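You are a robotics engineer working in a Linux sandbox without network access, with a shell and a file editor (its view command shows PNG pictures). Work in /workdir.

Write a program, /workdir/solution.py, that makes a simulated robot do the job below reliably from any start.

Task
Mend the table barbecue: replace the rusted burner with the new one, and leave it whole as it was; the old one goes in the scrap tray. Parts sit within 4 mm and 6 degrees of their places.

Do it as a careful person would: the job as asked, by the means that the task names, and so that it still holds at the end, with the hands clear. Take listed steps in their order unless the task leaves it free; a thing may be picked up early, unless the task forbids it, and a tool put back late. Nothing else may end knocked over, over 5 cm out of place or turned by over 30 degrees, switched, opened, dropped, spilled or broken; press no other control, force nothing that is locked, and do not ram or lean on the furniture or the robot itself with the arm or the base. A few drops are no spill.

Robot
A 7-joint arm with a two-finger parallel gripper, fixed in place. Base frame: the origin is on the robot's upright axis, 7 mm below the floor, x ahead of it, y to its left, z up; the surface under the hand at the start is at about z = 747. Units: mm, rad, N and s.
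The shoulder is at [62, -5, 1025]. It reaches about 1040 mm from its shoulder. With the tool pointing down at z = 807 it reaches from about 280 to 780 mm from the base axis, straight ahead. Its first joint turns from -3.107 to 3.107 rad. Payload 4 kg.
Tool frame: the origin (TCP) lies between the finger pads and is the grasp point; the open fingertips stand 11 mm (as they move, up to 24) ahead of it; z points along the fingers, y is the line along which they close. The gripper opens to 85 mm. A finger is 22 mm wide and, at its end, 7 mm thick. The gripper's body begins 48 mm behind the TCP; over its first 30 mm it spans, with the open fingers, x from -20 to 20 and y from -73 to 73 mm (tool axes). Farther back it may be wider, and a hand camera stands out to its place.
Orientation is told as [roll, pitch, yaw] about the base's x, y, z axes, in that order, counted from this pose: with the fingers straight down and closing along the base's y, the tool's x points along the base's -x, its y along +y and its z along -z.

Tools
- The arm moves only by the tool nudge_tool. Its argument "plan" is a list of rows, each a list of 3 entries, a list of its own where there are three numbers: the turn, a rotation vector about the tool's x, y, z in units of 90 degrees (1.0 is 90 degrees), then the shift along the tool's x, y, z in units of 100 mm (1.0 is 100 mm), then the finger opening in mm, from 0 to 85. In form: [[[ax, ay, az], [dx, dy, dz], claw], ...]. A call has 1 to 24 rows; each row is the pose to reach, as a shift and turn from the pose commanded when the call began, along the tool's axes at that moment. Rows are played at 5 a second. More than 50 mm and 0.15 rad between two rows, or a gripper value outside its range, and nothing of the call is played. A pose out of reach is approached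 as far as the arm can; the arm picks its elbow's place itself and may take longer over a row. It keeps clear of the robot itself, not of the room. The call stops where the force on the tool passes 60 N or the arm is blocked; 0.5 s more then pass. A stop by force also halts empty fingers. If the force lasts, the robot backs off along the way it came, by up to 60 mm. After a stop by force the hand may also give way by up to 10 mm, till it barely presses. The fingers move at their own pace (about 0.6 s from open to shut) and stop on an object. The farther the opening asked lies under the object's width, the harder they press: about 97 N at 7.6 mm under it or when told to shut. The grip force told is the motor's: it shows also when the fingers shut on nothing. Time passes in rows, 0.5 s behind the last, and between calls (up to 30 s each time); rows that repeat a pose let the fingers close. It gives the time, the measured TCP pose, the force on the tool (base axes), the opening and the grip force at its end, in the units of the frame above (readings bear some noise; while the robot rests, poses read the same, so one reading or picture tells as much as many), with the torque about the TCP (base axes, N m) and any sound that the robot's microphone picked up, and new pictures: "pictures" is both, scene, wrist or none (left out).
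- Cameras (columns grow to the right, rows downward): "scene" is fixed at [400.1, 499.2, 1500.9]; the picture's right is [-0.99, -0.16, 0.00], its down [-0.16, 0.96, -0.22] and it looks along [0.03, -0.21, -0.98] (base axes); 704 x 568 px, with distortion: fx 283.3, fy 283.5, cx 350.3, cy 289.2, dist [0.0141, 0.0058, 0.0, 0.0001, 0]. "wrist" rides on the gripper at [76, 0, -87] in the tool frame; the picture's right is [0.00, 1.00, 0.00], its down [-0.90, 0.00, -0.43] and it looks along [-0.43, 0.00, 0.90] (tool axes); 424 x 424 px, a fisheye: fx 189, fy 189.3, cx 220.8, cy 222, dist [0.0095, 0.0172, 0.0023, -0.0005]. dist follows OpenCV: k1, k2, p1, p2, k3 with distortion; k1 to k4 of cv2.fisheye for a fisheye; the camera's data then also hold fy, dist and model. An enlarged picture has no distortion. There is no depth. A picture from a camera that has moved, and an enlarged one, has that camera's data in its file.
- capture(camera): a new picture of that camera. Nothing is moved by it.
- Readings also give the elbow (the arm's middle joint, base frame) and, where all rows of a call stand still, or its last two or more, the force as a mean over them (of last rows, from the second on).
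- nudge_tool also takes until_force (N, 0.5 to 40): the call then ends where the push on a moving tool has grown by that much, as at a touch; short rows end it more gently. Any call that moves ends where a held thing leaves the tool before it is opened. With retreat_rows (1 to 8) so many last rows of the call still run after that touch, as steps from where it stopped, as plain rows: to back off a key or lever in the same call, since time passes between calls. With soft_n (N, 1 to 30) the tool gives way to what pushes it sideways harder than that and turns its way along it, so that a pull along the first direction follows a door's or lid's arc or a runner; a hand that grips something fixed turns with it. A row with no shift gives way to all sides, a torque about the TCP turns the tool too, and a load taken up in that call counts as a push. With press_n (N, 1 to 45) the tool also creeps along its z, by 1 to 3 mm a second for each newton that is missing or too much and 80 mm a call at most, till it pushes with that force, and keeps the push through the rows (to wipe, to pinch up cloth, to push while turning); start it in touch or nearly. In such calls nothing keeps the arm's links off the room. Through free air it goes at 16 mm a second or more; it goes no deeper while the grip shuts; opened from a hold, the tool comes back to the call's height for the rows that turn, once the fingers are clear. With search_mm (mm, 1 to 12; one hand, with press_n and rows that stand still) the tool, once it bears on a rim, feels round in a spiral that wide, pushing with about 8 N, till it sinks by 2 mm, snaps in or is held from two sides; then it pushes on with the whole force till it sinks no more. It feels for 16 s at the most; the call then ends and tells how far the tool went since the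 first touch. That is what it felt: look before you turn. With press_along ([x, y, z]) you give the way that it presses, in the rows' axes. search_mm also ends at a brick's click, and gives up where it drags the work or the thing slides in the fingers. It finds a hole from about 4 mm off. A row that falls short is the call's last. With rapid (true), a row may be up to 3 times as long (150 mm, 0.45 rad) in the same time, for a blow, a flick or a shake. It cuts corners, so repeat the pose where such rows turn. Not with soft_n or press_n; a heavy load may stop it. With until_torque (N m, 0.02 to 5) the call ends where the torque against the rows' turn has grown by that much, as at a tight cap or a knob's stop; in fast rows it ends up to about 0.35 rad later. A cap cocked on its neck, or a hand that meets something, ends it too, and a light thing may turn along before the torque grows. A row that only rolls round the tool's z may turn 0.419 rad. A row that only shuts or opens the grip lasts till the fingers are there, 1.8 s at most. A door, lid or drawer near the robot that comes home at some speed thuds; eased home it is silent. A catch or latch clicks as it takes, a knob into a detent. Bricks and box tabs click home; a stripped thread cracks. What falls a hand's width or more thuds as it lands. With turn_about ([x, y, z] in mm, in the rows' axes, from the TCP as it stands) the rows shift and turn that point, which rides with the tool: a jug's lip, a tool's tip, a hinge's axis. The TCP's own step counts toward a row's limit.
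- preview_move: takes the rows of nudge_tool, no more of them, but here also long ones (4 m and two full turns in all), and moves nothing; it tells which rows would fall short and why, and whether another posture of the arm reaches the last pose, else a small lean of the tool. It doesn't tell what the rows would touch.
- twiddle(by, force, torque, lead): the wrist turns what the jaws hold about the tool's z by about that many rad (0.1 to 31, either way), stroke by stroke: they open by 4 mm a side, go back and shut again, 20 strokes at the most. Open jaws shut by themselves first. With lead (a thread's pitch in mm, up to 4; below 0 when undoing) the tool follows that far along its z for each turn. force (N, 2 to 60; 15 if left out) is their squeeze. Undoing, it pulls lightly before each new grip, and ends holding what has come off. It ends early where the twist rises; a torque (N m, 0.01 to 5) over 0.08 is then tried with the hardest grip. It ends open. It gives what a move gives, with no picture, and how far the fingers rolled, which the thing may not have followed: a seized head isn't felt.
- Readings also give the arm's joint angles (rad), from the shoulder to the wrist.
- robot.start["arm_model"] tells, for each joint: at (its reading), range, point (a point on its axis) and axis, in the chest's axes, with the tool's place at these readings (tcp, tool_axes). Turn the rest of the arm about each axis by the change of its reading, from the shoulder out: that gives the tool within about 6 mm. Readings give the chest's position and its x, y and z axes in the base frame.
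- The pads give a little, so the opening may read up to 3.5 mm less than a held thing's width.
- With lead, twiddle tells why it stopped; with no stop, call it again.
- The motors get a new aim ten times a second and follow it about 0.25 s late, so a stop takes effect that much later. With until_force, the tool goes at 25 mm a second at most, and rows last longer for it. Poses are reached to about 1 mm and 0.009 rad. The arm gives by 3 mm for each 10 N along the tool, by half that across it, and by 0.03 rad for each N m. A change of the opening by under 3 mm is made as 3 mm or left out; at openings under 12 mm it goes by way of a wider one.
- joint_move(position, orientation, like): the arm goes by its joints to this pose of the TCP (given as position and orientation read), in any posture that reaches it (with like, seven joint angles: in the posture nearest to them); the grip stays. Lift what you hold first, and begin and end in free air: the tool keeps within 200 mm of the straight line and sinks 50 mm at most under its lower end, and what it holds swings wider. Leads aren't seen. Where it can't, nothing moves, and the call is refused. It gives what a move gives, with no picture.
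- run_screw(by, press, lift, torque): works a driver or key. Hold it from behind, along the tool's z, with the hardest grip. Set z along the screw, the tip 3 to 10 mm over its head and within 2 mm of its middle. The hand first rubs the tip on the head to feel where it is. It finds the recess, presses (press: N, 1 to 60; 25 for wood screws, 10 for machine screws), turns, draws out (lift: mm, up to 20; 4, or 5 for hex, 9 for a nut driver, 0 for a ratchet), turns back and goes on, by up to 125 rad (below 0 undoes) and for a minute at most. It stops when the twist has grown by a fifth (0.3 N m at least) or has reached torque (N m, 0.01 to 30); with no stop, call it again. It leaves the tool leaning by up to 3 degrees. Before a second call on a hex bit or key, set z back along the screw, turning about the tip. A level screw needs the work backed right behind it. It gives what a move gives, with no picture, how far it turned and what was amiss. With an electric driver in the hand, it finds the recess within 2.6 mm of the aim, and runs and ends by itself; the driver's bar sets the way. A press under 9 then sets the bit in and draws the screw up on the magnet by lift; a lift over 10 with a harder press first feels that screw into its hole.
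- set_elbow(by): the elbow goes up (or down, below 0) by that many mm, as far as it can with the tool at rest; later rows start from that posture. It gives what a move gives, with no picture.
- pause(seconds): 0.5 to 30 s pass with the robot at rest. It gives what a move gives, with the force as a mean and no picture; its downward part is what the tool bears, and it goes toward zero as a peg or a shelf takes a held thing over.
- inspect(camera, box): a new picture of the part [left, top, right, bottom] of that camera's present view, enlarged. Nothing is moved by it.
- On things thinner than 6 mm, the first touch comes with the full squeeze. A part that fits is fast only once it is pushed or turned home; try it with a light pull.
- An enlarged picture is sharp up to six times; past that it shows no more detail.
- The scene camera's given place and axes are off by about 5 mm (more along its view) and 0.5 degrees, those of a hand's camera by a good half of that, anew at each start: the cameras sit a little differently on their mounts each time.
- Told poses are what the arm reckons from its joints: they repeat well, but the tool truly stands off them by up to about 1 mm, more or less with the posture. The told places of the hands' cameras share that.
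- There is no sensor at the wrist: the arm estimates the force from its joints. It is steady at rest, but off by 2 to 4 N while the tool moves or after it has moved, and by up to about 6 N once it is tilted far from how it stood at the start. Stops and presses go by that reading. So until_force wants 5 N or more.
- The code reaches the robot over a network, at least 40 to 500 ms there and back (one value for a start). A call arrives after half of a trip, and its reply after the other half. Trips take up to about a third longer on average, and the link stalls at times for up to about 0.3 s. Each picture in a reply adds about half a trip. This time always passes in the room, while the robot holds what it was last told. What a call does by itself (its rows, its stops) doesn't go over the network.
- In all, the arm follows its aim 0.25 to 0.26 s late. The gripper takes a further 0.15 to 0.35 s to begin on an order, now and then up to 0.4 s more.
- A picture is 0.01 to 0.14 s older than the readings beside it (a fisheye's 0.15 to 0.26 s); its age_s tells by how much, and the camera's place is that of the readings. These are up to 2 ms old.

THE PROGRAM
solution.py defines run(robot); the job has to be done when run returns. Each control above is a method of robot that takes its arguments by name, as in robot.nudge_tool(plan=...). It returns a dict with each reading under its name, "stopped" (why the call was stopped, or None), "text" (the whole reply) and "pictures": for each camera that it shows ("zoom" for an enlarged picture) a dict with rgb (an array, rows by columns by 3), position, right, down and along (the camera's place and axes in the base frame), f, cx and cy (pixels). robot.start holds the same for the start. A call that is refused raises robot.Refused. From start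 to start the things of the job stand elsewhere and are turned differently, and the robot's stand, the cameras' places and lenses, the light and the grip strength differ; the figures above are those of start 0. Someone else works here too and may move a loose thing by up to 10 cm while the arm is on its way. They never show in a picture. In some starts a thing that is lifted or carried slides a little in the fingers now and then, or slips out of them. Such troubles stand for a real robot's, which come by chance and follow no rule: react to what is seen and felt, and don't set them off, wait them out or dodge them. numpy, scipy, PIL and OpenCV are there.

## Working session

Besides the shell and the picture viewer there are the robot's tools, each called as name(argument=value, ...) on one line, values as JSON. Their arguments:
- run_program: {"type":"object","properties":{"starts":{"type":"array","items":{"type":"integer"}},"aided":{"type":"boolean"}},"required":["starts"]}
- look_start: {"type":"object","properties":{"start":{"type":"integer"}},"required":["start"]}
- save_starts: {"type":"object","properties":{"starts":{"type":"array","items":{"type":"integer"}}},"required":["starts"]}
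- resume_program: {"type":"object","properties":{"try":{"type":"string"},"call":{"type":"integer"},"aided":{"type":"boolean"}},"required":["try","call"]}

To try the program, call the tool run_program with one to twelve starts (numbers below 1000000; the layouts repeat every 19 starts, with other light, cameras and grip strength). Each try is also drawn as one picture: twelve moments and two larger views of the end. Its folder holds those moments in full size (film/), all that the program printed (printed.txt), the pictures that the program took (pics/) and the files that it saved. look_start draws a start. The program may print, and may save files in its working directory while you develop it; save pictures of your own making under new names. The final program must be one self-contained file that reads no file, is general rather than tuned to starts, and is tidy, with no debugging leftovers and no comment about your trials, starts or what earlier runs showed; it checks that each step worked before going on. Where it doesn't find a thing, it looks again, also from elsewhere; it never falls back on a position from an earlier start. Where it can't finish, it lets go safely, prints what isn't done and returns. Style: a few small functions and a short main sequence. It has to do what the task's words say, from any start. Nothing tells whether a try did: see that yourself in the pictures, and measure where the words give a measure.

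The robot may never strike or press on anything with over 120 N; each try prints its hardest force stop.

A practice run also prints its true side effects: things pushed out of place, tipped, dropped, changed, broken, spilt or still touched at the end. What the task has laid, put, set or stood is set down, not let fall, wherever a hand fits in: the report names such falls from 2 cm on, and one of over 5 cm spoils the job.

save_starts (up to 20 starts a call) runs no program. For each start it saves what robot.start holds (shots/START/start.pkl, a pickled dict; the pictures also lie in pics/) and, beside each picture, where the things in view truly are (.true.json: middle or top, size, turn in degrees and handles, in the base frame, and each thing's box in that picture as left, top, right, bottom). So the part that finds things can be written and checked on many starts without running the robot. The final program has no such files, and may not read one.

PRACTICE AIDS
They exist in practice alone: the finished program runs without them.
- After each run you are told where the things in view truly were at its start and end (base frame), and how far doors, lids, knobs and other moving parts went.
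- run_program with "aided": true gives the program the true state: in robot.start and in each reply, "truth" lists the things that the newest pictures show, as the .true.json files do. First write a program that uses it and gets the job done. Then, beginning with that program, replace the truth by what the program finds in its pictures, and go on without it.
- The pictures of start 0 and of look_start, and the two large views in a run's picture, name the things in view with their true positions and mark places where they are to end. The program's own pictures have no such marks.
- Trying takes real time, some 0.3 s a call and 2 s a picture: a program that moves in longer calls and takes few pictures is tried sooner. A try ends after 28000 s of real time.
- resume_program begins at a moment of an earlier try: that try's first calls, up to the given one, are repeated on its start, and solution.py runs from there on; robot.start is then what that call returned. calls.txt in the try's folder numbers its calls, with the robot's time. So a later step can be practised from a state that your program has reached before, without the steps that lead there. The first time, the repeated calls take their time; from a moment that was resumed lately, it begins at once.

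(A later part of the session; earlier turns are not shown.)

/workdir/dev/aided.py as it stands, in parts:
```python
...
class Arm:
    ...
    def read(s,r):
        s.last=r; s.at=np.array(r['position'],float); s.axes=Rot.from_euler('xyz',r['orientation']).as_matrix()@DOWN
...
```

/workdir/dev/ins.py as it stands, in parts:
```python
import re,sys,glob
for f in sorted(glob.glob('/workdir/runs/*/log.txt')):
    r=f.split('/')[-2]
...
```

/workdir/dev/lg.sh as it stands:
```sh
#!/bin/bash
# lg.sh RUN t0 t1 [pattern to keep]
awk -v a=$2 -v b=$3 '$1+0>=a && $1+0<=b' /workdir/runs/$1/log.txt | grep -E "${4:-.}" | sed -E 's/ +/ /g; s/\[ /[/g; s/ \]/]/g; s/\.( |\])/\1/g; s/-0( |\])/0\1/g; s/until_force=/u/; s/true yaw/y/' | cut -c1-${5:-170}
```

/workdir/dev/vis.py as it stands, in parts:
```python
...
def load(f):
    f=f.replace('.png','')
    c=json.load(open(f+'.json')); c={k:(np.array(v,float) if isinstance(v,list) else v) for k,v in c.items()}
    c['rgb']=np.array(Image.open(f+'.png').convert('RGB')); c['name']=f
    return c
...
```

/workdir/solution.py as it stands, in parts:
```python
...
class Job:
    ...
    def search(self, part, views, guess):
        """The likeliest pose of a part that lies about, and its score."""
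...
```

run_program(starts=[106,107,108,109,110,111,112,113,114,115,116,117], aided=true)

```text
start 106: the program ran to its end; ended at 508 s after 286 calls; force stops 0; side effects: none; picture: runs/047_start106/film.png
truly, at the start (base frame, mm): burner middle [575.0, 317.0, 751.0], turned -64.0 degrees; flame tent middle [293.0, 546.0, 831.0], turned -51.0 degrees; flame tent middle [401.0, 414.0, 831.0], turned -51.0 degrees; wire grate middle [293.0, 546.0, 850.0], turned -51.0 degrees; wire grate middle [401.0, 414.0, 850.0], turned -51.0 degrees; scrap top [626.0, 188.0, 746.0], turned -55.0 degrees; first barbecue dial middle [177.0, 450.0, 801.0], turned to 0.0 degrees (shut 0.0, open 90.0); second barbecue dial middle [285.0, 319.0, 801.0], turned to 0.0 degrees (shut 0.0, open 90.0); table barbecue middle [343.0, 476.0, 804.0], turned -51.0 degrees
truly, at the end (base frame, mm): flame tent middle [293.0, 546.0, 831.0], turned -51.0 degrees; flame tent middle [402.0, 415.0, 831.0], turned -51.0 degrees; wire grate middle [293.0, 546.0, 850.0], turned -51.0 degrees; wire grate middle [403.0, 415.0, 850.0], turned -51.0 degrees; rusted burner middle [629.0, 192.0, 755.0], turned -54.0 degrees; scrap top [626.0, 188.0, 746.0], turned -55.0 degrees; second barbecue dial middle [285.0, 319.0, 801.0], turned to 0.0 degrees (shut 0.0, open 90.0); table barbecue middle [343.0, 476.0, 804.0], turned -51.0 degrees; first barbecue dial middle [177.0, 451.0, 801.0], turned to 0.0 degrees (shut 0.0, open 90.0); scrap tray middle [626.0, 188.0, 761.0], turned -55.0 degrees; leaflet middle [825.0, 411.0, 873.0], turned -52.0 degrees
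truly, parts that move: first barbecue dial turns from 0 (shut) to 90 (open) degrees: 0 at the start, 0 to 0 on the way, 0 at the end; second barbecue dial turns from 0 (shut) to 90 (open) degrees: 0 at the start, 0 to 0 on the way, 0 at the end
236 MISHAP fit new burner : the fingers missed the new burner
275 MISHAP fit new burner : the new burner needs a new grip
348 fit new burner x 5
508 END grate[ 90   2 -16]-0/0 tent[ 89   1 -36]-0/0 burner[ 90  -8 -68]-0/0 burner[ 422   38 -116]-3/0 tray[ 423   33 -109]-4/0

start 107: the program ran to its end; ended at 543 s after 258 calls; force stops 0; side effects: none; picture: runs/047_start107/film.png
truly, at the start (base frame, mm): burner middle [445.0, 365.0, 800.0], turned -86.0 degrees; burner middle [553.0, 44.0, 750.0], turned 80.0 degrees; flame tent middle [454.0, 366.0, 833.0], turned -86.0 degrees; flame tent middle [467.0, 190.0, 833.0], turned -86.0 degrees; wire grate middle [454.0, 366.0, 852.0], turned -86.0 degrees; wire grate middle [467.0, 190.0, 852.0], turned -86.0 degrees; scrap top [490.0, -92.0, 744.0], turned -77.0 degrees; scrap tray middle [490.0, -92.0, 758.0], turned -77.0 degrees; second barbecue dial middle [312.0, 178.0, 801.0], turned to 0.0 degrees (shut 0.0, open 90.0); table barbecue middle [454.0, 277.0, 804.0], turned -86.0 degrees; leaflet middle [804.0, 44.0, 880.0], turned -82.0 degrees
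truly, at the end (base frame, mm): flame tent middle [454.0, 366.0, 833.0], turned -86.0 degrees; flame tent middle [467.0, 190.0, 833.0], turned -86.0 degrees; wire grate middle [454.0, 366.0, 852.0], turned -86.0 degrees; wire grate middle [468.0, 189.0, 852.0], turned -86.0 degrees; rusted burner middle [493.0, -93.0, 754.0], turned -77.0 degrees; scrap top [490.0, -92.0, 744.0], turned -77.0 degrees; second barbecue dial middle [312.0, 178.0, 801.0], turned to 0.0 degrees (shut 0.0, open 90.0); table barbecue middle [454.0, 277.0, 804.0], turned -86.0 degrees; scrap tray middle [490.0, -92.0, 758.0], turned -77.0 degrees; first barbecue dial middle [299.0, 354.0, 801.0], turned to 0.0 degrees (shut 0.0, open 90.0); leaflet middle [804.0, 44.0, 880.0], turned -82.0 degrees
truly, parts that move: second barbecue dial turns from 0 (shut) to 90 (open) degrees: 0 at the start, 0 to 0 on the way, 0 at the end; first barbecue dial turns from 0 (shut) to 90 (open) degrees: 0 at the start, 0 to 0 on the way, 0 at the end
283 MISHAP fit new burner : the new burner needs a new grip
362 fit new burner x 3
543 END grate[ 91   1 -16]-0/0 tent[ 90   0 -35]-0/0 burner[ 90  -9 -69]-0/0 burner[ 380    5 -116]9/0 tray[ 378    2 -112]9/0

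start 108: the program ran to its end; ended at 576 s after 297 calls; force stops 0; side effects: none; picture: runs/047_start108/film.png
truly, at the start (base frame, mm): burner middle [444.0, 474.0, 747.0], turned 139.0 degrees; flame tent middle [168.0, 655.0, 825.0], turned -40.0 degrees; flame tent middle [296.0, 548.0, 825.0], turned -40.0 degrees; wire grate middle [168.0, 655.0, 843.0], turned -40.0 degrees; wire grate middle [296.0, 548.0, 843.0], turned -40.0 degrees; scrap top [524.0, 348.0, 742.0], turned -40.0 degrees; first barbecue dial middle [74.0, 542.0, 795.0], turned to -0.0 degrees (shut 0.0, open 90.0); second barbecue dial middle [202.0, 435.0, 795.0], turned to -0.0 degrees (shut 0.0, open 90.0); table barbecue middle [229.0, 597.0, 798.0], turned -40.0 degrees
truly, at the end (base frame, mm): flame tent middle [166.0, 652.0, 825.0], turned -41.0 degrees; flame tent middle [291.0, 541.0, 825.0], turned -41.0 degrees; wire grate middle [166.0, 653.0, 843.0], turned -41.0 degrees; wire grate middle [293.0, 542.0, 843.0], turned -41.0 degrees; rusted burner middle [526.0, 348.0, 751.0], turned -39.0 degrees; scrap top [524.0, 348.0, 742.0], turned -40.0 degrees; second barbecue dial middle [194.0, 431.0, 795.0], turned to 0.0 degrees (shut 0.0, open 90.0); table barbecue middle [225.0, 593.0, 798.0], turned -41.0 degrees; first barbecue dial middle [69.0, 541.0, 795.0], turned to 0.0 degrees (shut 0.0, open 90.0); scrap tray middle [524.0, 348.0, 756.0], turned -40.0 degrees; leaflet middle [636.0, 654.0, 875.0], turned -47.0 degrees
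truly, parts that move: first barbecue dial turns from 0 (shut) to 90 (open) degrees: -0 at the start, -0 to -0 on the way, 0 at the end; second barbecue dial turns from 0 (shut) to 90 (open) degrees: -0 at the start, -0 to -0 on the way, 0 at the end
138 MISHAP draw_pin : the part slipped out
154 draw_pin x 2
232 scrap x 3
373 MISHAP fit_pin : the pin needs a new grip
499 fit_pin x 4
576 END grate[ 91  -7 -16]-1/0 tent[ 90 -10 -35]-1/0 burner[ 89 -16 -68]-1/0 burner[ 417   -7 -115]1/0 tray[ 415   -8 -109]-0/0

start 109: the program ran to its end; ended at 492 s after 266 calls; force stops 0; side effects: none; picture: runs/047_start109/film.png
truly, at the start (base frame, mm): burner middle [415.0, 282.0, 811.0], turned -92.0 degrees; burner middle [343.0, -57.0, 756.0], turned -98.0 degrees; flame tent middle [424.0, 282.0, 847.0], turned -92.0 degrees; flame tent middle [418.0, 89.0, 847.0], turned -92.0 degrees; wire grate middle [424.0, 282.0, 868.0], turned -92.0 degrees; wire grate middle [418.0, 89.0, 868.0], turned -92.0 degrees; scrap top [401.0, -189.0, 750.0], turned -92.0 degrees; first barbecue dial middle [255.0, 287.0, 812.0], turned to -0.0 degrees (shut 0.0, open 90.0); table barbecue middle [415.0, 186.0, 815.0], turned -92.0 degrees; second barbecue dial middle [249.0, 95.0, 812.0], turned to -0.0 degrees (shut 0.0, open 90.0)
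truly, at the end (base frame, mm): burner middle [415.0, 282.0, 811.0], turned -92.0 degrees; flame tent middle [424.0, 282.0, 847.0], turned -92.0 degrees; flame tent middle [419.0, 89.0, 847.0], turned -92.0 degrees; wire grate middle [424.0, 282.0, 868.0], turned -92.0 degrees; wire grate middle [419.0, 90.0, 868.0], turned -92.0 degrees; rusted burner middle [402.0, -182.0, 761.0], turned -90.0 degrees; scrap top [401.0, -189.0, 750.0], turned -92.0 degrees; second barbecue dial middle [249.0, 95.0, 812.0], turned to 0.0 degrees (shut 0.0, open 90.0); table barbecue middle [415.0, 186.0, 815.0], turned -92.0 degrees; scrap tray middle [401.0, -189.0, 765.0], turned -92.0 degrees; first barbecue dial middle [255.0, 287.0, 812.0], turned to 0.0 degrees (shut 0.0, open 90.0)
truly, parts that move: first barbecue dial turns from 0 (shut) to 90 (open) degrees: -0 at the start, -0 to -0 on the way, 0 at the end; second barbecue dial turns from 0 (shut) to 90 (open) degrees: -0 at the start, -0 to -0 on the way, 0 at the end
264 MISHAP fit new burner : the new burner needs a new grip
316 fit new burner x 3
492 END grate[ 89   1 -15]-0/0 tent[ 90   1 -35]-0/0 burner[ 89  -8 -69]-0/0 burner[ 343   -7 -115]2/0 tray[ 350   -8 -111]-0/0

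start 110: the program ran to its end; ended at 690 s after 309 calls; force stops 0; side effects: none; picture: runs/047_start110/film.png
truly, at the start (base frame, mm): burner middle [465.0, 404.0, 745.0], turned -40.0 degrees; flame tent middle [230.0, 598.0, 830.0], turned -40.0 degrees; flame tent middle [367.0, 481.0, 830.0], turned -40.0 degrees; wire grate middle [230.0, 598.0, 849.0], turned -40.0 degrees; wire grate middle [367.0, 481.0, 849.0], turned -40.0 degrees; scrap top [600.0, 280.0, 739.0], turned -27.0 degrees; second barbecue dial middle [264.0, 359.0, 797.0], turned to 0.0 degrees (shut 0.0, open 90.0); first barbecue dial middle [126.0, 476.0, 797.0], turned to 0.0 degrees (shut 0.0, open 90.0); table barbecue middle [295.0, 535.0, 800.0], turned -40.0 degrees
truly, at the end (base frame, mm): burner middle [224.0, 591.0, 796.0], turned -40.0 degrees; flame tent middle [230.0, 598.0, 830.0], turned -40.0 degrees; flame tent middle [368.0, 480.0, 830.0], turned -40.0 degrees; wire grate middle [230.0, 598.0, 849.0], turned -40.0 degrees; wire grate middle [368.0, 481.0, 849.0], turned -40.0 degrees; rusted burner middle [602.0, 278.0, 749.0], turned -27.0 degrees; scrap top [600.0, 280.0, 739.0], turned -27.0 degrees; table barbecue middle [295.0, 535.0, 800.0], turned -40.0 degrees; scrap tray middle [600.0, 280.0, 752.0], turned -27.0 degrees; leaflet middle [719.0, 575.0, 871.0], turned -36.0 degrees
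truly, parts that move: second barbecue dial turns from 0 (shut) to 90 (open) degrees: 0 at the start, 0 to 0 on the way, 0 at the end; first barbecue dial turns from 0 (shut) to 90 (open) degrees: 0 at the start, 0 to 0 on the way, 0 at the end
268 MISHAP fit new burner : there is no room to grip the new burner
306 MISHAP fit new burner : the new burner needs a new grip
363 fit new burner x 4
405 MISHAP fit_pin : the part slipped out
460 MISHAP fit_pin : the pin needs a new grip
589 fit_pin x 4
689 END grate[ 90   1 -16]0/0 tent[ 91   0 -35]0/0 burner[ 91  -9 -69]0/0 burner[ 397   -2 -115]13/0 tray[ 394   -2 -112]13/0

start 111: the program ran to its end; ended at 619 s after 404 calls; force stops 0; side effects: tg pin on the floor; picture: runs/047_start111/film.png
truly, at the start (base frame, mm): burner middle [391.0, 213.0, 749.0], turned -46.0 degrees; flame tent middle [245.0, 517.0, 832.0], turned -51.0 degrees; flame tent middle [355.0, 380.0, 832.0], turned -51.0 degrees; wire grate middle [245.0, 517.0, 851.0], turned -51.0 degrees; wire grate middle [355.0, 380.0, 851.0], turned -51.0 degrees; scrap top [535.0, 136.0, 744.0], turned -37.0 degrees; second barbecue dial middle [235.0, 283.0, 800.0], turned to 0.0 degrees (shut 0.0, open 90.0); table barbecue middle [296.0, 445.0, 803.0], turned -51.0 degrees; first barbecue dial middle [124.0, 420.0, 800.0], turned to 0.0 degrees (shut 0.0, open 90.0); scrap tray middle [535.0, 136.0, 759.0], turned -37.0 degrees; leaflet middle [729.0, 458.0, 873.0], turned -54.0 degrees
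truly, at the end (base frame, mm): burner middle [391.0, 213.0, 749.0], turned -46.0 degrees; flame tent middle [245.0, 517.0, 832.0], turned -51.0 degrees; flame tent middle [241.0, 520.0, 881.0], turned -19.0 degrees; wire grate middle [245.0, 517.0, 851.0], turned -51.0 degrees; wire grate middle [246.0, 516.0, 864.0], turned -51.0 degrees; burner pin middle [-458.0, 330.0, 7.0], turned -58.0 degrees; rusted burner middle [349.0, 375.0, 799.0], turned -51.0 degrees; scrap top [535.0, 136.0, 744.0], turned -37.0 degrees; second barbecue dial middle [235.0, 283.0, 800.0], turned to 0.0 degrees (shut 0.0, open 90.0); table barbecue middle [296.0, 445.0, 803.0], turned -51.0 degrees; first barbecue dial middle [124.0, 420.0, 800.0], turned to 0.0 degrees (shut 0.0, open 90.0); scrap tray middle [535.0, 136.0, 759.0], turned -37.0 degrees; leaflet middle [729.0, 458.0, 873.0], turned -54.0 degrees
truly, parts that move: second barbecue dial turns from 0 (shut) to 90 (open) degrees: 0 at the start, 0 to 0 on the way, 0 at the end; first barbecue dial turns from 0 (shut) to 90 (open) degrees: 0 at the start, 0 to 0 on the way, 0 at the end
138 MISHAP draw_pin : the part slipped out
184 MISHAP draw_pin : the pin is not to be seen
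612 draw_pin x 12
Stopped, as the pin is not to be seen. Not done: draw the pin; put the rusted burner in the scrap tray; fit the new burner; pin the burner; put the flame tent back; put the grate back
619 END grate[-88   0  -2]0/0 tent[-95  -1  15]32/0 burner[ 245  -78 -120]5/0 burner[ 90  -8 -69]0/0 tray[ 398  -13 -109]14/0

start 112: the program ran to its end; ended at 766 s after 371 calls; force stops 0; side effects: none; picture: runs/047_start112/film.png
truly, at the start (base frame, mm): burner middle [493.0, 159.0, 794.0], turned -96.0 degrees; burner middle [511.0, -163.0, 743.0], turned 91.0 degrees; flame tent middle [502.0, 158.0, 828.0], turned -96.0 degrees; flame tent middle [484.0, -22.0, 828.0], turned -96.0 degrees; wire grate middle [502.0, 158.0, 848.0], turned -96.0 degrees; wire grate middle [484.0, -22.0, 848.0], turned -96.0 degrees; scrap top [499.0, -340.0, 737.0], turned -97.0 degrees; table barbecue middle [487.0, 69.0, 798.0], turned -96.0 degrees; second barbecue dial middle [325.0, -6.0, 795.0], turned to 0.0 degrees (shut 0.0, open 90.0); first barbecue dial middle [343.0, 174.0, 795.0], turned to 0.0 degrees (shut 0.0, open 90.0)
truly, at the end (base frame, mm): burner middle [493.0, 159.0, 794.0], turned -96.0 degrees; burner middle [494.0, -39.0, 787.0], turned 70.0 degrees; flame tent middle [502.0, 158.0, 828.0], turned -96.0 degrees; flame tent middle [503.0, 164.0, 879.0], turned -64.0 degrees; wire grate middle [502.0, 158.0, 848.0], turned -96.0 degrees; wire grate middle [502.0, 158.0, 861.0], turned -96.0 degrees; burner pin middle [420.0, 394.0, 741.0], turned 82.0 degrees; rusted burner middle [500.0, -339.0, 747.0], turned -97.0 degrees; scrap top [499.0, -340.0, 737.0], turned -97.0 degrees; second barbecue dial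 middle [325.0, -6.0, 795.0], turned to 0.0 degrees (shut 0.0, open 90.0); table barbecue middle [487.0, 69.0, 798.0], turned -96.0 degrees; first barbecue dial middle [343.0, 174.0, 795.0], turned to 0.0 degrees (shut 0.0, open 90.0); scrap tray middle [499.0, -340.0, 751.0], turned -97.0 degrees
truly, parts that move: second barbecue dial turns from 0 (shut) to 90 (open) degrees: 0 at the start, 0 to 0 on the way, 0 at the end; first barbecue dial turns from 0 (shut) to 90 (open) degrees: 0 at the start, 0 to 0 on the way, 0 at the end
155 MISHAP draw_pin : the part slipped out
173 draw_pin x 2
270 MISHAP fit new burner : the new burner needs a new grip
318 MISHAP fit new burner : the part slipped out
409 MISHAP fit new burner : the new burner does not go in
473 MISHAP fit new burner : the part slipped out
537 MISHAP fit new burner : the new burner is not to be seen
563 MISHAP fit new burner : something is in the way to the new burner
758 fit new burner x 12
Stopped, as something is in the way to the new burner. Not done: fit the new burner; pin the burner; put the flame tent back; put the grate back
766 END grate[-90   0  -2]-0/0 tent[-96   0  15]32/0 burner[105  12 -76]166/136 burner[ 401   47 -115]-1/0 tray[ 402   46 -111]-1/0

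start 113: the program ran to its end; ended at 446 s after 237 calls; force stops 0; side effects: none; picture: runs/047_start113/film.png
truly, at the start (base frame, mm): burner middle [380.0, 405.0, 793.0], turned -83.0 degrees; burner middle [382.0, 56.0, 744.0], turned -86.0 degrees; flame tent middle [388.0, 406.0, 825.0], turned -83.0 degrees; flame tent middle [409.0, 234.0, 825.0], turned -83.0 degrees; wire grate middle [388.0, 406.0, 844.0], turned -83.0 degrees; wire grate middle [409.0, 234.0, 844.0], turned -83.0 degrees; scrap top [441.0, -47.0, 738.0], turned -75.0 degrees; second barbecue dial middle [257.0, 216.0, 794.0], turned to 0.0 degrees (shut 0.0, open 90.0); scrap tray middle [441.0, -47.0, 751.0], turned -75.0 degrees; table barbecue middle [393.0, 319.0, 797.0], turned -83.0 degrees; leaflet middle [754.0, 15.0, 858.0], turned -93.0 degrees; first barbecue dial middle [237.0, 388.0, 794.0], turned to 0.0 degrees (shut 0.0, open 90.0)
truly, at the end (base frame, mm): burner middle [380.0, 405.0, 793.0], turned -83.0 degrees; flame tent middle [388.0, 406.0, 825.0], turned -83.0 degrees; flame tent middle [409.0, 234.0, 825.0], turned -84.0 degrees; wire grate middle [388.0, 406.0, 844.0], turned -83.0 degrees; wire grate middle [409.0, 234.0, 844.0], turned -84.0 degrees; rusted burner middle [442.0, -48.0, 747.0], turned -74.0 degrees; scrap top [441.0, -47.0, 738.0], turned -75.0 degrees; second barbecue dial middle [257.0, 216.0, 794.0], turned to 0.0 degrees (shut 0.0, open 90.0); table barbecue middle [393.0, 319.0, 797.0], turned -83.0 degrees; first barbecue dial middle [237.0, 388.0, 794.0], turned to 0.0 degrees (shut 0.0, open 90.0); scrap tray middle [441.0, -47.0, 752.0], turned -75.0 degrees; leaflet middle [754.0, 15.0,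 858.0], turned -93.0 degrees
truly, parts that move: second barbecue dial turns from 0 (shut) to 90 (open) degrees: 0 at the start, 0 to 0 on the way, 0 at the end; first barbecue dial turns from 0 (shut) to 90 (open) degrees: 0 at the start, 0 to 0 on the way, 0 at the end
445 END grate[ 90   0 -16]-1/0 tent[ 90   0 -35]-1/0 burner[ 90  -8 -68]0/0 burner[ 384    0 -116]9/0 tray[ 383   -1 -111]8/0

start 114: the program ran to its end; ended at 597 s after 315 calls; force stops 0; side effects: none; picture: runs/047_start114/film.png
truly, at the start (base frame, mm): burner middle [415.0, 409.0, 756.0], turned -42.0 degrees; flame tent middle [196.0, 589.0, 833.0], turned -45.0 degrees; flame tent middle [312.0, 473.0, 833.0], turned -45.0 degrees; wire grate middle [196.0, 589.0, 851.0], turned -45.0 degrees; wire grate middle [312.0, 473.0, 851.0], turned -45.0 degrees; scrap top [517.0, 252.0, 751.0], turned -33.0 degrees; second barbecue dial middle [209.0, 370.0, 803.0], turned to 0.0 degrees (shut 0.0, open 90.0); scrap tray middle [517.0, 252.0, 764.0], turned -33.0 degrees; table barbecue middle [250.0, 527.0, 806.0], turned -45.0 degrees; first barbecue dial middle [93.0, 486.0, 803.0], turned to 0.0 degrees (shut 0.0, open 90.0)
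truly, at the end (base frame, mm): burner middle [431.0, 351.0, 756.0], turned -47.0 degrees; flame tent middle [196.0, 589.0, 833.0], turned -45.0 degrees; flame tent middle [192.0, 588.0, 879.0], turned -13.0 degrees; wire grate middle [196.0, 589.0, 851.0], turned -45.0 degrees; wire grate middle [197.0, 589.0, 863.0], turned -45.0 degrees; burner pin middle [-7.0, 668.0, 753.0], turned 135.0 degrees; rusted burner middle [518.0, 252.0, 760.0], turned -33.0 degrees; scrap top [517.0, 252.0, 751.0], turned -33.0 degrees; table barbecue middle [250.0, 527.0, 806.0], turned -45.0 degrees; scrap tray middle [517.0, 252.0, 764.0], turned -33.0 degrees; leaflet middle [689.0, 586.0, 876.0], turned -46.0 degrees
truly, parts that move: second barbecue dial turns from 0 (shut) to 90 (open) degrees: 0 at the start, 0 to 0 on the way, 0 at the end; first barbecue dial turns from 0 (shut) to 90 (open) degrees: 0 at the start, 0 to 0 on the way, 0 at the end
238 MISHAP fit new burner : the part slipped out
276 MISHAP fit new burner : the new burner needs a new grip
300 MISHAP fit new burner : the new burner has moved
591 fit new burner x 12
Stopped, as the new burner has moved. Not done: fit the new burner; pin the burner; put the flame tent back; put the grate back
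596 END grate[-89   1  -2]0/0 tent[-92  -4  15]32/0 burner[ 275   -2 -119]-2/41 burner[ 419  -11 -115]12/0 tray[ 418  -12 -110]12/0

start 115: the program ran to its end; ended at 452 s after 228 calls; force stops 0; side effects: none; picture: runs/047_start115/film.png
truly, at the start (base frame, mm): burner middle [477.0, 389.0, 754.0], turned -49.0 degrees; flame tent middle [212.0, 639.0, 838.0], turned -46.0 degrees; flame tent middle [338.0, 511.0, 838.0], turned -46.0 degrees; wire grate middle [212.0, 639.0, 858.0], turned -46.0 degrees; wire grate middle [338.0, 511.0, 858.0], turned -46.0 degrees; scrap top [554.0, 273.0, 748.0], turned -41.0 degrees; second barbecue dial middle [225.0, 400.0, 806.0], turned to 0.0 degrees (shut 0.0, open 90.0); table barbecue middle [270.0, 571.0, 809.0], turned -46.0 degrees; first barbecue dial middle [99.0, 528.0, 806.0], turned to 0.0 degrees (shut 0.0, open 90.0); scrap tray middle [554.0, 273.0, 763.0], turned -41.0 degrees
truly, at the end (base frame, mm): burner middle [206.0, 633.0, 805.0], turned -46.0 degrees; flame tent middle [212.0, 639.0, 838.0], turned -46.0 degrees; flame tent middle [338.0, 510.0, 838.0], turned -46.0 degrees; wire grate middle [212.0, 639.0, 858.0], turned -46.0 degrees; wire grate middle [339.0, 511.0, 858.0], turned -45.0 degrees; rusted burner middle [556.0, 274.0, 758.0], turned -41.0 degrees; scrap top [554.0, 273.0, 748.0], turned -41.0 degrees; second barbecue dial middle [225.0, 400.0, 806.0], turned to 0.0 degrees (shut 0.0, open 90.0); table barbecue middle [270.0, 571.0, 809.0], turned -46.0 degrees; first barbecue dial middle [99.0, 528.0, 806.0], turned to 0.0 degrees (shut 0.0, open 90.0); scrap tray middle [554.0, 273.0, 763.0], turned -41.0 degrees; leaflet middle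 [746.0, 556.0, 887.0], turned -43.0 degrees
truly, parts that move: second barbecue dial turns from 0 (shut) to 90 (open) degrees: 0 at the start, 0 to 0 on the way, 0 at the end; first barbecue dial turns from 0 (shut) to 90 (open) degrees: 0 at the start, 0 to 0 on the way, 0 at the end
451 END grate[ 90   1 -15]0/0 tent[ 90   0 -35]-0/0 burner[ 90  -9 -68]0/0 burner[ 412  -10 -115]4/0 tray[ 411  -12 -110]4/0

start 116: the program ran to its end; ended at 517 s after 265 calls; force stops 0; side effects: none; picture: runs/047_start116/film.png
truly, at the start (base frame, mm): burner middle [317.0, 450.0, 745.0], turned 137.0 degrees; flame tent middle [60.0, 625.0, 823.0], turned -42.0 degrees; flame tent middle [185.0, 513.0, 823.0], turned -42.0 degrees; wire grate middle [60.0, 625.0, 842.0], turned -42.0 degrees; wire grate middle [185.0, 513.0, 842.0], turned -42.0 degrees; scrap top [395.0, 317.0, 740.0], turned -52.0 degrees; second barbecue dial middle [86.0, 403.0, 793.0], turned to 0.0 degrees (shut 0.0, open 90.0); table barbecue middle [119.0, 565.0, 796.0], turned -42.0 degrees; first barbecue dial middle [-39.0, 515.0, 793.0], turned to 0.0 degrees (shut 0.0, open 90.0)
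truly, at the end (base frame, mm): burner middle [55.0, 619.0, 792.0], turned -42.0 degrees; flame tent middle [60.0, 625.0, 823.0], turned -42.0 degrees; flame tent middle [187.0, 514.0, 823.0], turned -42.0 degrees; wire grate middle [60.0, 625.0, 842.0], turned -42.0 degrees; wire grate middle [186.0, 512.0, 842.0], turned -42.0 degrees; rusted burner middle [397.0, 318.0, 749.0], turned -52.0 degrees; scrap top [395.0, 317.0, 740.0], turned -52.0 degrees; table barbecue middle [119.0, 565.0, 796.0], turned -42.0 degrees; scrap tray middle [395.0, 317.0, 753.0], turned -52.0 degrees; leaflet middle [572.0, 605.0, 876.0], turned -45.0 degrees
truly, parts that move: second barbecue dial turns from 0 (shut) to 90 (open) degrees: 0 at the start, 0 to 0 on the way, 0 at the end; first barbecue dial turns from 0 (shut) to 90 (open) degrees: 0 at the start, 0 to 0 on the way, 0 at the end
259 MISHAP fit new burner : the new burner needs a new grip
334 fit new burner x 3
517 END grate[ 91   0 -15]-0/0 tent[ 91   2 -36]-0/0 burner[ 90  -8 -69]-0/0 burner[ 398   -4 -115]-10/0 tray[ 397   -6 -110]-10/0

start 117: the program ran to its end; ended at 582 s after 253 calls; force stops 0; side effects: none; picture: runs/047_start117/film.png
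truly, at the start (base frame, mm): burner middle [496.0, 405.0, 754.0], turned 129.0 degrees; flame tent middle [241.0, 642.0, 839.0], turned -49.0 degrees; flame tent middle [361.0, 506.0, 839.0], turned -49.0 degrees; wire grate middle [241.0, 642.0, 859.0], turned -49.0 degrees; wire grate middle [361.0, 506.0, 859.0], turned -49.0 degrees; scrap top [562.0, 267.0, 748.0], turned -39.0 degrees; second barbecue dial middle [241.0, 400.0, 806.0], turned to 0.0 degrees (shut 0.0, open 90.0)
truly, at the end (base frame, mm): flame tent middle [241.0, 642.0, 839.0], turned -49.0 degrees; flame tent middle [362.0, 505.0, 839.0], turned -48.0 degrees; wire grate middle [241.0, 642.0, 859.0], turned -49.0 degrees; wire grate middle [362.0, 505.0, 859.0], turned -49.0 degrees; rusted burner middle [563.0, 264.0, 758.0], turned -38.0 degrees; scrap top [562.0, 267.0, 748.0], turned -39.0 degrees; second barbecue dial middle [241.0, 400.0, 806.0], turned to 0.0 degrees (shut 0.0, open 90.0); table barbecue middle [296.0, 570.0, 809.0], turned -49.0 degrees; first barbecue dial middle [121.0, 536.0, 806.0], turned to 0.0 degrees (shut 0.0, open 90.0); scrap tray middle [562.0, 267.0, 762.0], turned -39.0 degrees; leaflet middle [760.0, 524.0, 879.0], turned -42.0 degrees
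truly, parts that move: second barbecue dial turns from 0 (shut) to 90 (open) degrees: 0 at the start, 0 to 0 on the way, 0 at the end; first barbecue dial turns from 0 (shut) to 90 (open) degrees: 0 at the start, 0 to 0 on the way, 0 at the end
166 MISHAP draw_pin : the part slipped out
184 draw_pin x 2
367 MISHAP fit_pin : the pin needs a new grip
476 fit_pin x 3
581 END grate[ 91   0 -15]-0/0 tent[ 91   0 -35]1/0 burner[ 90  -8 -69]1/0 burner[ 402   -8 -115]11/0 tray[ 399   -7 -111]10/0
```

```bash
cd /workdir; dev/lg.sh 047_start111 120 142 '>|MISH' 190; echo; dev/lg.sh 047_start108 122 156 '>|MISH|PEG' 170;echo;  dev/lg.sh 047_start112 138 174 'g[0-9]|STOP|PEG' 170; echo;  dev/lg.sh 047_start117 150 185 'g[0-9]|STOP|PEG' 170
```

```text
 121.0 > [90.2 63.8 -25.9 44.8 -0.1 -0.3] F [0 1 2] M [-0.5 0 0.1] o 24.1 u10 
 122.8 > [90.2 76.2 -38.7 44.8 0.1 0] F [1 0 2] M [-0.4 -0.1 0] o 24.1 u6 
 124.2 > [90 77.3 -38.5 45.1 -0.3 0.2] F [1 0 2] M [-0.2 0.3 0.1] o 13.7 g34 
 129.2 > [90.1 77.2 -28.1 45 -0.3 0.2] F [1 0 -1] M [-0.4 0.3 0] o 13.7 g34 u11 
 134.2 > [90.8 77 54.5 45.2 -0.2 0.3] F [-1 0 0] M [-0.3 -0.1 0] o 13.7 g34 press_n=12 heard: pop 
 138.2 > [-311.5 -124.6 67.1 45 -0.1 -0.2] F [0 1 1] M [-0.4 0.2 0.2] o 4.0 STOP heard: thud, thud stopped in row 17: the held thing left the tool; the commanded pose is now the measured one
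 138.2 MISHAP draw_pin : the part slipped out
 141.0 > [-311.5 -124.5 67.1 45 -0.1 -0.2] F [0 1 1] M [-0.3 0.2 0.1] o 24.1 

 123.1 > [89.4 75.5 -37.4 44.8 -0.3 -0.1] F [2 0 -1] M [0.1 0 0.3] o 12.8 g59 
 127.9 > [89.5 75.6 -27.4 44.7 -0.3 -0.1] F [0 -1 -3] M [0.3 -0.1 -0.1] o 12.8 g58 u11 
 132.9 > [89.4 75.4 59.5 44.9 -0.1 0.1] F [1 -2 -2] M [0.5 0 0] o 12.8 g59 press_n=12 heard: pop 
 137.5 > [-311.8 -124.8 -64.7 45.1 0 -0.1] F [1 -2 -1] M [0.5 0.1 0.2] o 9.6 
 138.0 > [-310.6 -124.8 -66 45 -0.1 -0.2] F [1 0 0] M [0 0 0.2] o 3.8 STOP stopped in row 1: the held thing left the tool; the commanded pose is now the measured one 
 138.0 MISHAP draw_pin : the part slipped out
 140.8 > [-310.6 -124.8 -65.8 45 -0.1 -0.2] F [1 0 0] M [0 0 0.2] o 22.1 
 143.4 > [-310.1 -124.1 128.8 45 -0.1 -0.2] F [0 -2 0] M [0.1 -0.1 0] o 22.1 
 148.5 > [-303.2 -223.5 129.7 0 0 0] F [0 0 -1] M [0.2 0 -0.3] o 22.1 
 150.4 > [-326.6 -209.9 61.6 0 -0.1 0] F [0 0 -1] M [0.2 -0.2 0] o 22.1 
 151.8 > [-326.5 -209.8 61.5 0 -0.1 0] F [0 0 -1] M [0.2 -0.2 0] o 84.8 
 153.6 > [-303 -178.5 61.5 -0.1 0 0] F [1 0 0] M [0.1 0.1 0] o 84.8 
 153.6 PEG [14, 15] 3000 0.02 [-309.5 -98.4 -121.8 0 0 -1.1] ERR [25.3 -7.7 0.3] y -97.1 tilt 90 0.2s
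 153.6 PEG [14, 15] 20000 0.73 [-346.9 -98.7 -122 0 0 83.8] ERR [-3 0.1 0] y -97.1 tilt 90 0.2s
 153.6 PEG [14, 15] 1500 0.73 [-346.9 -98.8 -121.6 0 0 83.9] ERR [-3 0 0.5] y -97.1 tilt 90 0.1s

 141.6 > [90.3 76.8 51.5 45.1 0.1 0] F [-1 0 0] M [0 -0.1 -0.5] o 14.0 g53 press_n=12 heard: pop 
 146.5 > [-310.2 -123.6 -68 45.1 0.1 -0.1] F [-2 0 1] M [0 -0.2 -0.5] o 14.0 g54 
 147.4 > [-310.6 -122.6 -67.6 45.1 0.2 -0.1] F [-1 0 1] M [0 -0.1 -0.4] o 14.0 g53 
 152.9 > [-309.7 -119.2 -80.7 16.2 -58 139.1] F [-3 -1 0] M [0.1 -0.2 -0.5] o 14.0 g54 u12 
 154.7 > [-309.4 -119.3 -83.4 -0.2 69.2 -166.1] F [-2 0 1] M [-0.3 -0.1 -0.5] o 6.0 STOP u12 stopped in row 5: the held thing left the tool; the commanded pose is now the
 154.7 STOP stopped in row 5: the held thing left the tool; the commande
 172.6 PEG [14, 15] 3000 0.74 [-314.3 -113.5 -123 0 0.4 178.2] ERR [0.2 -0.3 -1.8] y 177.7 tilt 90 0.2s
 172.6 PEG [14, 15] 1500 0.74 [-314.5 -113.4 -121.6 0 0 178.2] ERR [0 -0.2 -0.3] y 177.7 tilt 90 0.1s

 155.0 > [90.1 77.1 -28.5 44.9 -0.1 -0.3] F [2 -2 -1] M [0 0.2 0] o 13.9 g62 u11 
 160.3 > [90.2 77.1 52.2 45 0.1 -0.4] F [2 -2 -1] M [0.3 -0.1 0.1] o 13.9 g61 press_n=12 heard: pop 
 166.0 > [-312.7 -127 -64.6 45.3 0.6 0.2] F [3 -1 1] M [0.4 0.3 0.5] o 6.0 STOP stopped in row 21: the held thing left the tool; the commanded pose is now the measured on
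 166.0 STOP stopped in row 21: the held thing left the tool; the command
 183.7 PEG [14, 15] 3000 0.67 [-330.4 -123.2 -123.5 -0.1 0.3 131.3] ERR [-1.4 -0.5 -1.3] y -48.4 tilt 90 0.2s
 183.7 PEG [14, 15] 1500 0.67 [-330.2 -123.4 -121.6 0 0 131.2] ERR [-1.3 -0.7 0.6] y -48.4 tilt 90 0.1s
```

```bash
cd /workdir; ls runs/047_start111/film runs/047_start111/pics | head -30; python3 - <<'EOF'
from PIL import Image
import glob
fs=[sorted(glob.glob(f'/workdir/runs/047_start{k}/pics/*scene.png'))[0] for k in (111,108,112,107)]
ims=[Image.open(f) for f in fs]
W=Image.new('RGB',(1408,1136))
for i,im in enumerate(ims): W.paste(im,((i%2)*704,(i//2)*568))
W.save('/workdir/pics/a.png')
EOF
```

```text
runs/047_start111/film:
00_0s.png
01_20s.png
02_57s.png
03_79s.png
04_105s.png
05_138s.png
06_199s.png
07_253s.png
08_320s.png
09_403s.png
10_556s.png
11_619s.png

runs/047_start111/pics:
000_scene.json
000_scene.png
000_wrist.json
000_wrist.png
001_scene.json
001_scene.png
004_wrist.json
004_wrist.png
006_wrist.json
006_wrist.png
009_wrist.json
009_wrist.png
013_wrist.json
013_wrist.png
015_wrist.json
```

View /workdir/pics/a.png

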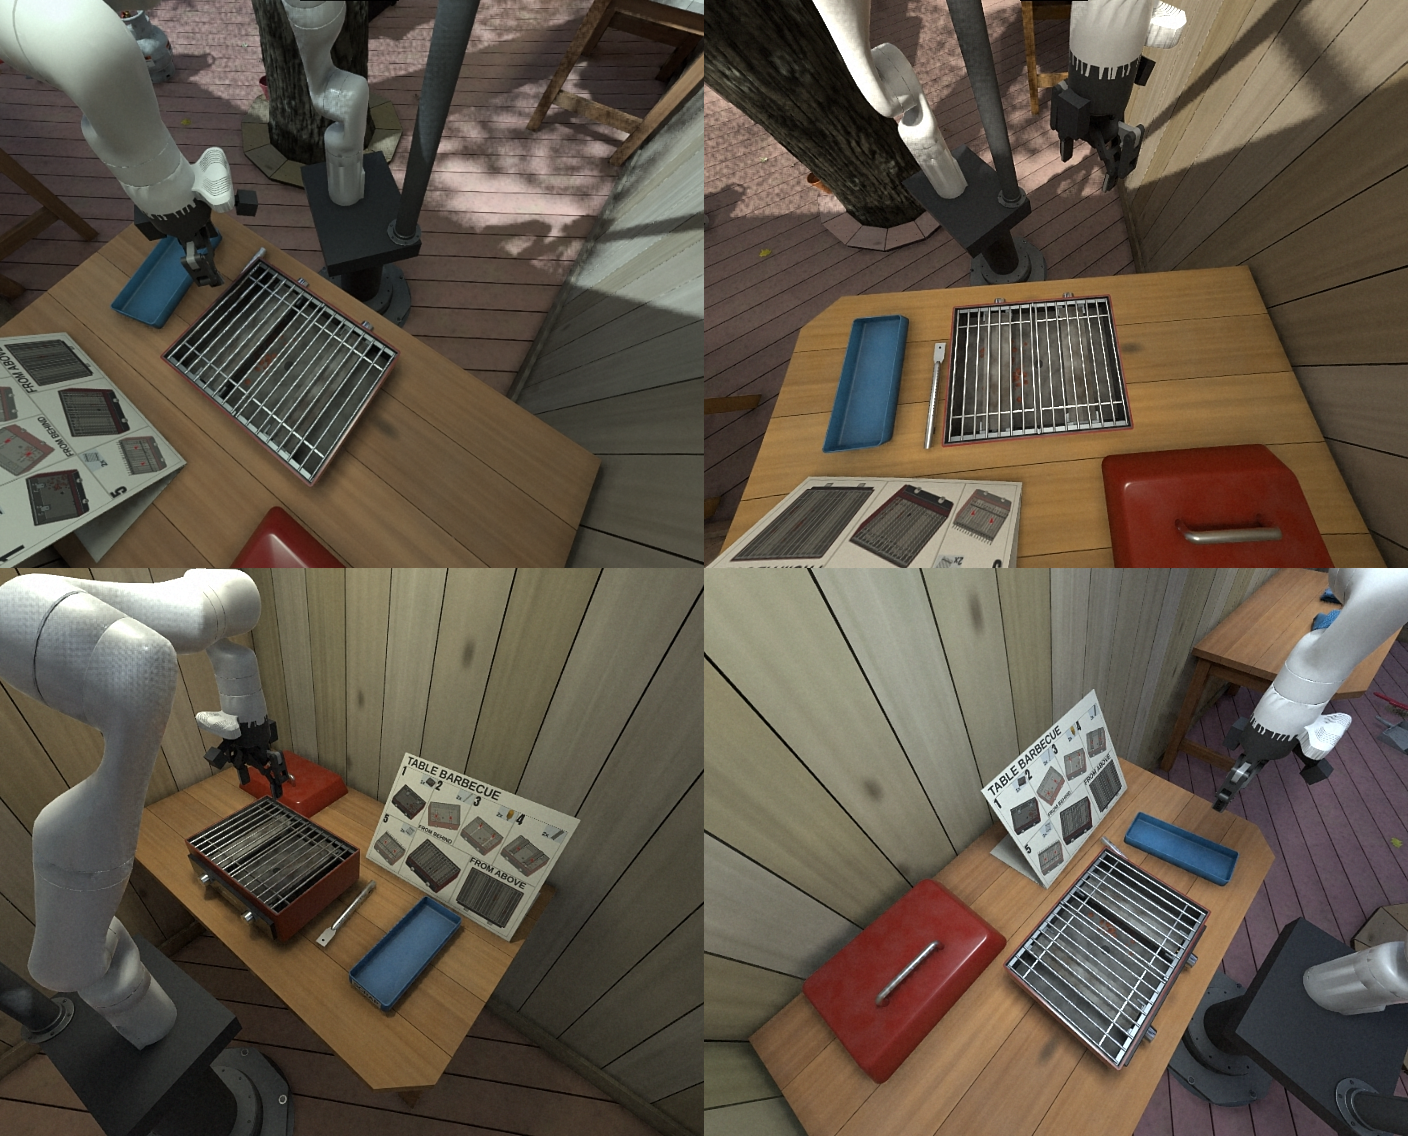

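```bash
cd /workdir; cat > dev/slips.py <<'EOF'
import re,sys,glob,numpy as np
n=0
for f in sorted(glob.glob('/workdir/runs/*/log.txt')):
    r=f.split('/')[-2]
    if int(r[:3])<int(sys.argv[1]) or 'inject' in open(f.replace('log.txt','solution.py')).read()[-3000:] or 'dropped' in open(f).read(): continue
    n+=1; step=''; t0=None; prev=None; d=0
    for l in open(f):
        if 'STEP' in l: step=' '.join(l.split()[2:])
        m=re.match(r'\s*(\S+)\s+> \[([^\]]*)\].* o (\S+)',l)
        if m:
            v=np.array([float(x) for x in m.group(2).split()]); t=float(m.group(1)); o=float(m.group(3))
            if 'left the tool' in l and prev[2]>3:
                row=re.search(r'row (\d+)',l)
                print(r,step,'|',prev[1][:3].round().astype(int),'->',v[:3].round().astype(int),f'held {t-t0:.0f}s {d+np.linalg.norm(v[:3]-prev[1][:3]):.0f}mm', 'thud' if 'thud' in l else '')
            if prev is None or abs(o-prev[2])>4.5: t0=t; d=0
            else: d+=np.linalg.norm(v[:3]-prev[1][:3])
            prev=(t,v,o)
print(n)
EOF
python3 dev/slips.py 20; python3 - <<'EOF'
import json,glob,pickle,numpy as np
G=pickle.load(open('/workdir/dev/gt.pkl','rb'))
names=set()
for k in range(19):
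    for f in glob.glob(f'/workdir/shots/{k}/pics/*.true.json'):
        d=json.load(open(f)); d=d if isinstance(d,list) else d.get('things',d)
        names|={t['name'] for t in d}
print(names)
EOF
```

```text
025_start0 fit_pin 1 | [-295  -88   85] -> [-296  -88  -44] held 65s 1433mm 
025_start1 fit_pin 1 | [-296  -85   85] -> [-263  -71   85] held 9s 223mm thud
025_start5 take_off flame tent 1 | [90  0 50] -> [-88  -1  49] held 7s 254mm 
026_start0 fit flame tent 1 | [-89   0  28] -> [88 -3 50] held 3s 178mm 
029_start30 draw_pin 1 | [-311 -125  -65] -> [-311 -121  -78] held 17s 532mm 
029_start30 fit grate 1 | [-89   2  21] -> [ 1  1 43] held 3s 93mm 
029_start35 fit flame tent 1 | [-93  -4  26] -> [-30  -3  45] held 2s 66mm 
033_start57 draw_pin 1 | [-310 -122  -80] -> [-310 -121  -83] held 17s 522mm 
033_start60 draw_pin 1 | [-310 -125  -66] -> [-310 -121  -76] held 15s 551mm 
033_start62 draw_pin 1 | [-96   1  43] -> [-96   2  45] held 3s 20mm 
033_start64 fit_pin 1 | [-312 -121  -68] -> [-312 -123  -67] held 5s 36mm 
034_start71 fit new burner 1 | [236 -26 -84] -> [244   5 -84] held 20s 331mm 
034_start71 fit_pin 1 | [-311 -116  -68] -> [-311 -122  -68] held 7s 42mm 
034_start72 fit new burner 2 | [267 -81 -83] -> [266 -81 -85] held 18s 247mm 
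034_start72 fit_pin 1 | [-307 -121  -67] -> [-308 -122  -68] held 4s 37mm 
034_start74 fit new burner 1 | [235   0 -83] -> [249 -18 -84] held 4s 43mm 
035_start67  | [ 84 105 -13] -> [ 82 101 -10] held 11s 17mm 
038_start79 fit_pin 1 | [-309 -119  -67] -> [-309 -121  -67] held 3s 37mm 
038_start84 fit_pin 1 | [-310 -123  -67] -> [-136  -36   85] held 12s 287mm thud
039_start87 draw_pin 1 | [ 90  77 -38] -> [ 86  78 -16] held 2s 22mm 
039_start87 scrap 1 | [ 88  -4 -20] -> [275  16  45] held 7s 247mm thud
039_start93 take_off flame tent 1 | [90  1 -8] -> [90  0 -8] held 2s 17mm 
039_start93 draw_pin 1 | [-309 -125  -67] -> [-310 -123  -74] held 14s 527mm 
040_start87 draw_pin 2 | [ 90  76 -38] -> [ 88  76 -14] held 3s 25mm 
040_start87 draw_pin 4 | [ 90  76 -38] -> [ 90  78 -15] held 3s 23mm 
040_start96 fit_pin 1 | [-313 -120  -66] -> [-310 -122  -66] held 7s 40mm 
040_start96 fit_pin 3 | [-310 -124  -66] -> [-310 -124   19] held 10s 129mm 
040_start96 fit grate 1 | [-89   1  21] -> [-26   1  41] held 3s 66mm 
040_start97 take_off grate 1 | [90  0 26] -> [73  0 45] held 4s 45mm 
041_start87  | [ 89  77 -29] -> [ 88  78 -16] held 2s 13mm 
042_start87  | [ 89  77 -29] -> [ 88  80 -15] held 6s 24mm 
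044_start87  | [ 89  78 -25] -> [ 89  78 -11] held 2s 13mm 
047_start108 draw_pin 1 | [-312 -125  -65] -> [-311 -125  -66] held 15s 564mm 
047_start108 scrap 1 | [ 91  11 -51] -> [ 90  11 -32] held 4s 39mm 
047_start108 fit_pin 1 | [-339  -98  -84] -> [-312 -103  -83] held 4s 42mm 
047_start108 fit_pin 3 | [ 91  64 -42] -> [ 89  61 -27] held 2s 29mm 
047_start110 fit_pin 1 | [-312 -117  -67] -> [-312 -120  -68] held 5s 38mm 
047_start111 draw_pin 1 | [91 77 54] -> [-312 -125   67] held 14s 543mm thud
047_start112 draw_pin 1 | [-310 -119  -81] -> [-309 -119  -83] held 23s 572mm 
047_start112 fit new burner 2 | [ 263    1 -103] -> [262   2  32] held 2s 135mm 
047_start112 fit new burner 4 | [ 94  10 -36] -> [ 99  10 -32] held 34s 223mm 
047_start114 fit new burner 1 | [228  -8 -83] -> [230  -9 -84] held 15s 179mm 
047_start117 draw_pin 1 | [90 77 52] -> [-313 -127  -65] held 17s 557mm 
122
{'wire grate', 'leaflet', 'scrap tray', 'burner', 'scrap', 'table barbecue', 'flame tent', 'first barbecue dial', 'second barbecue dial'}
```

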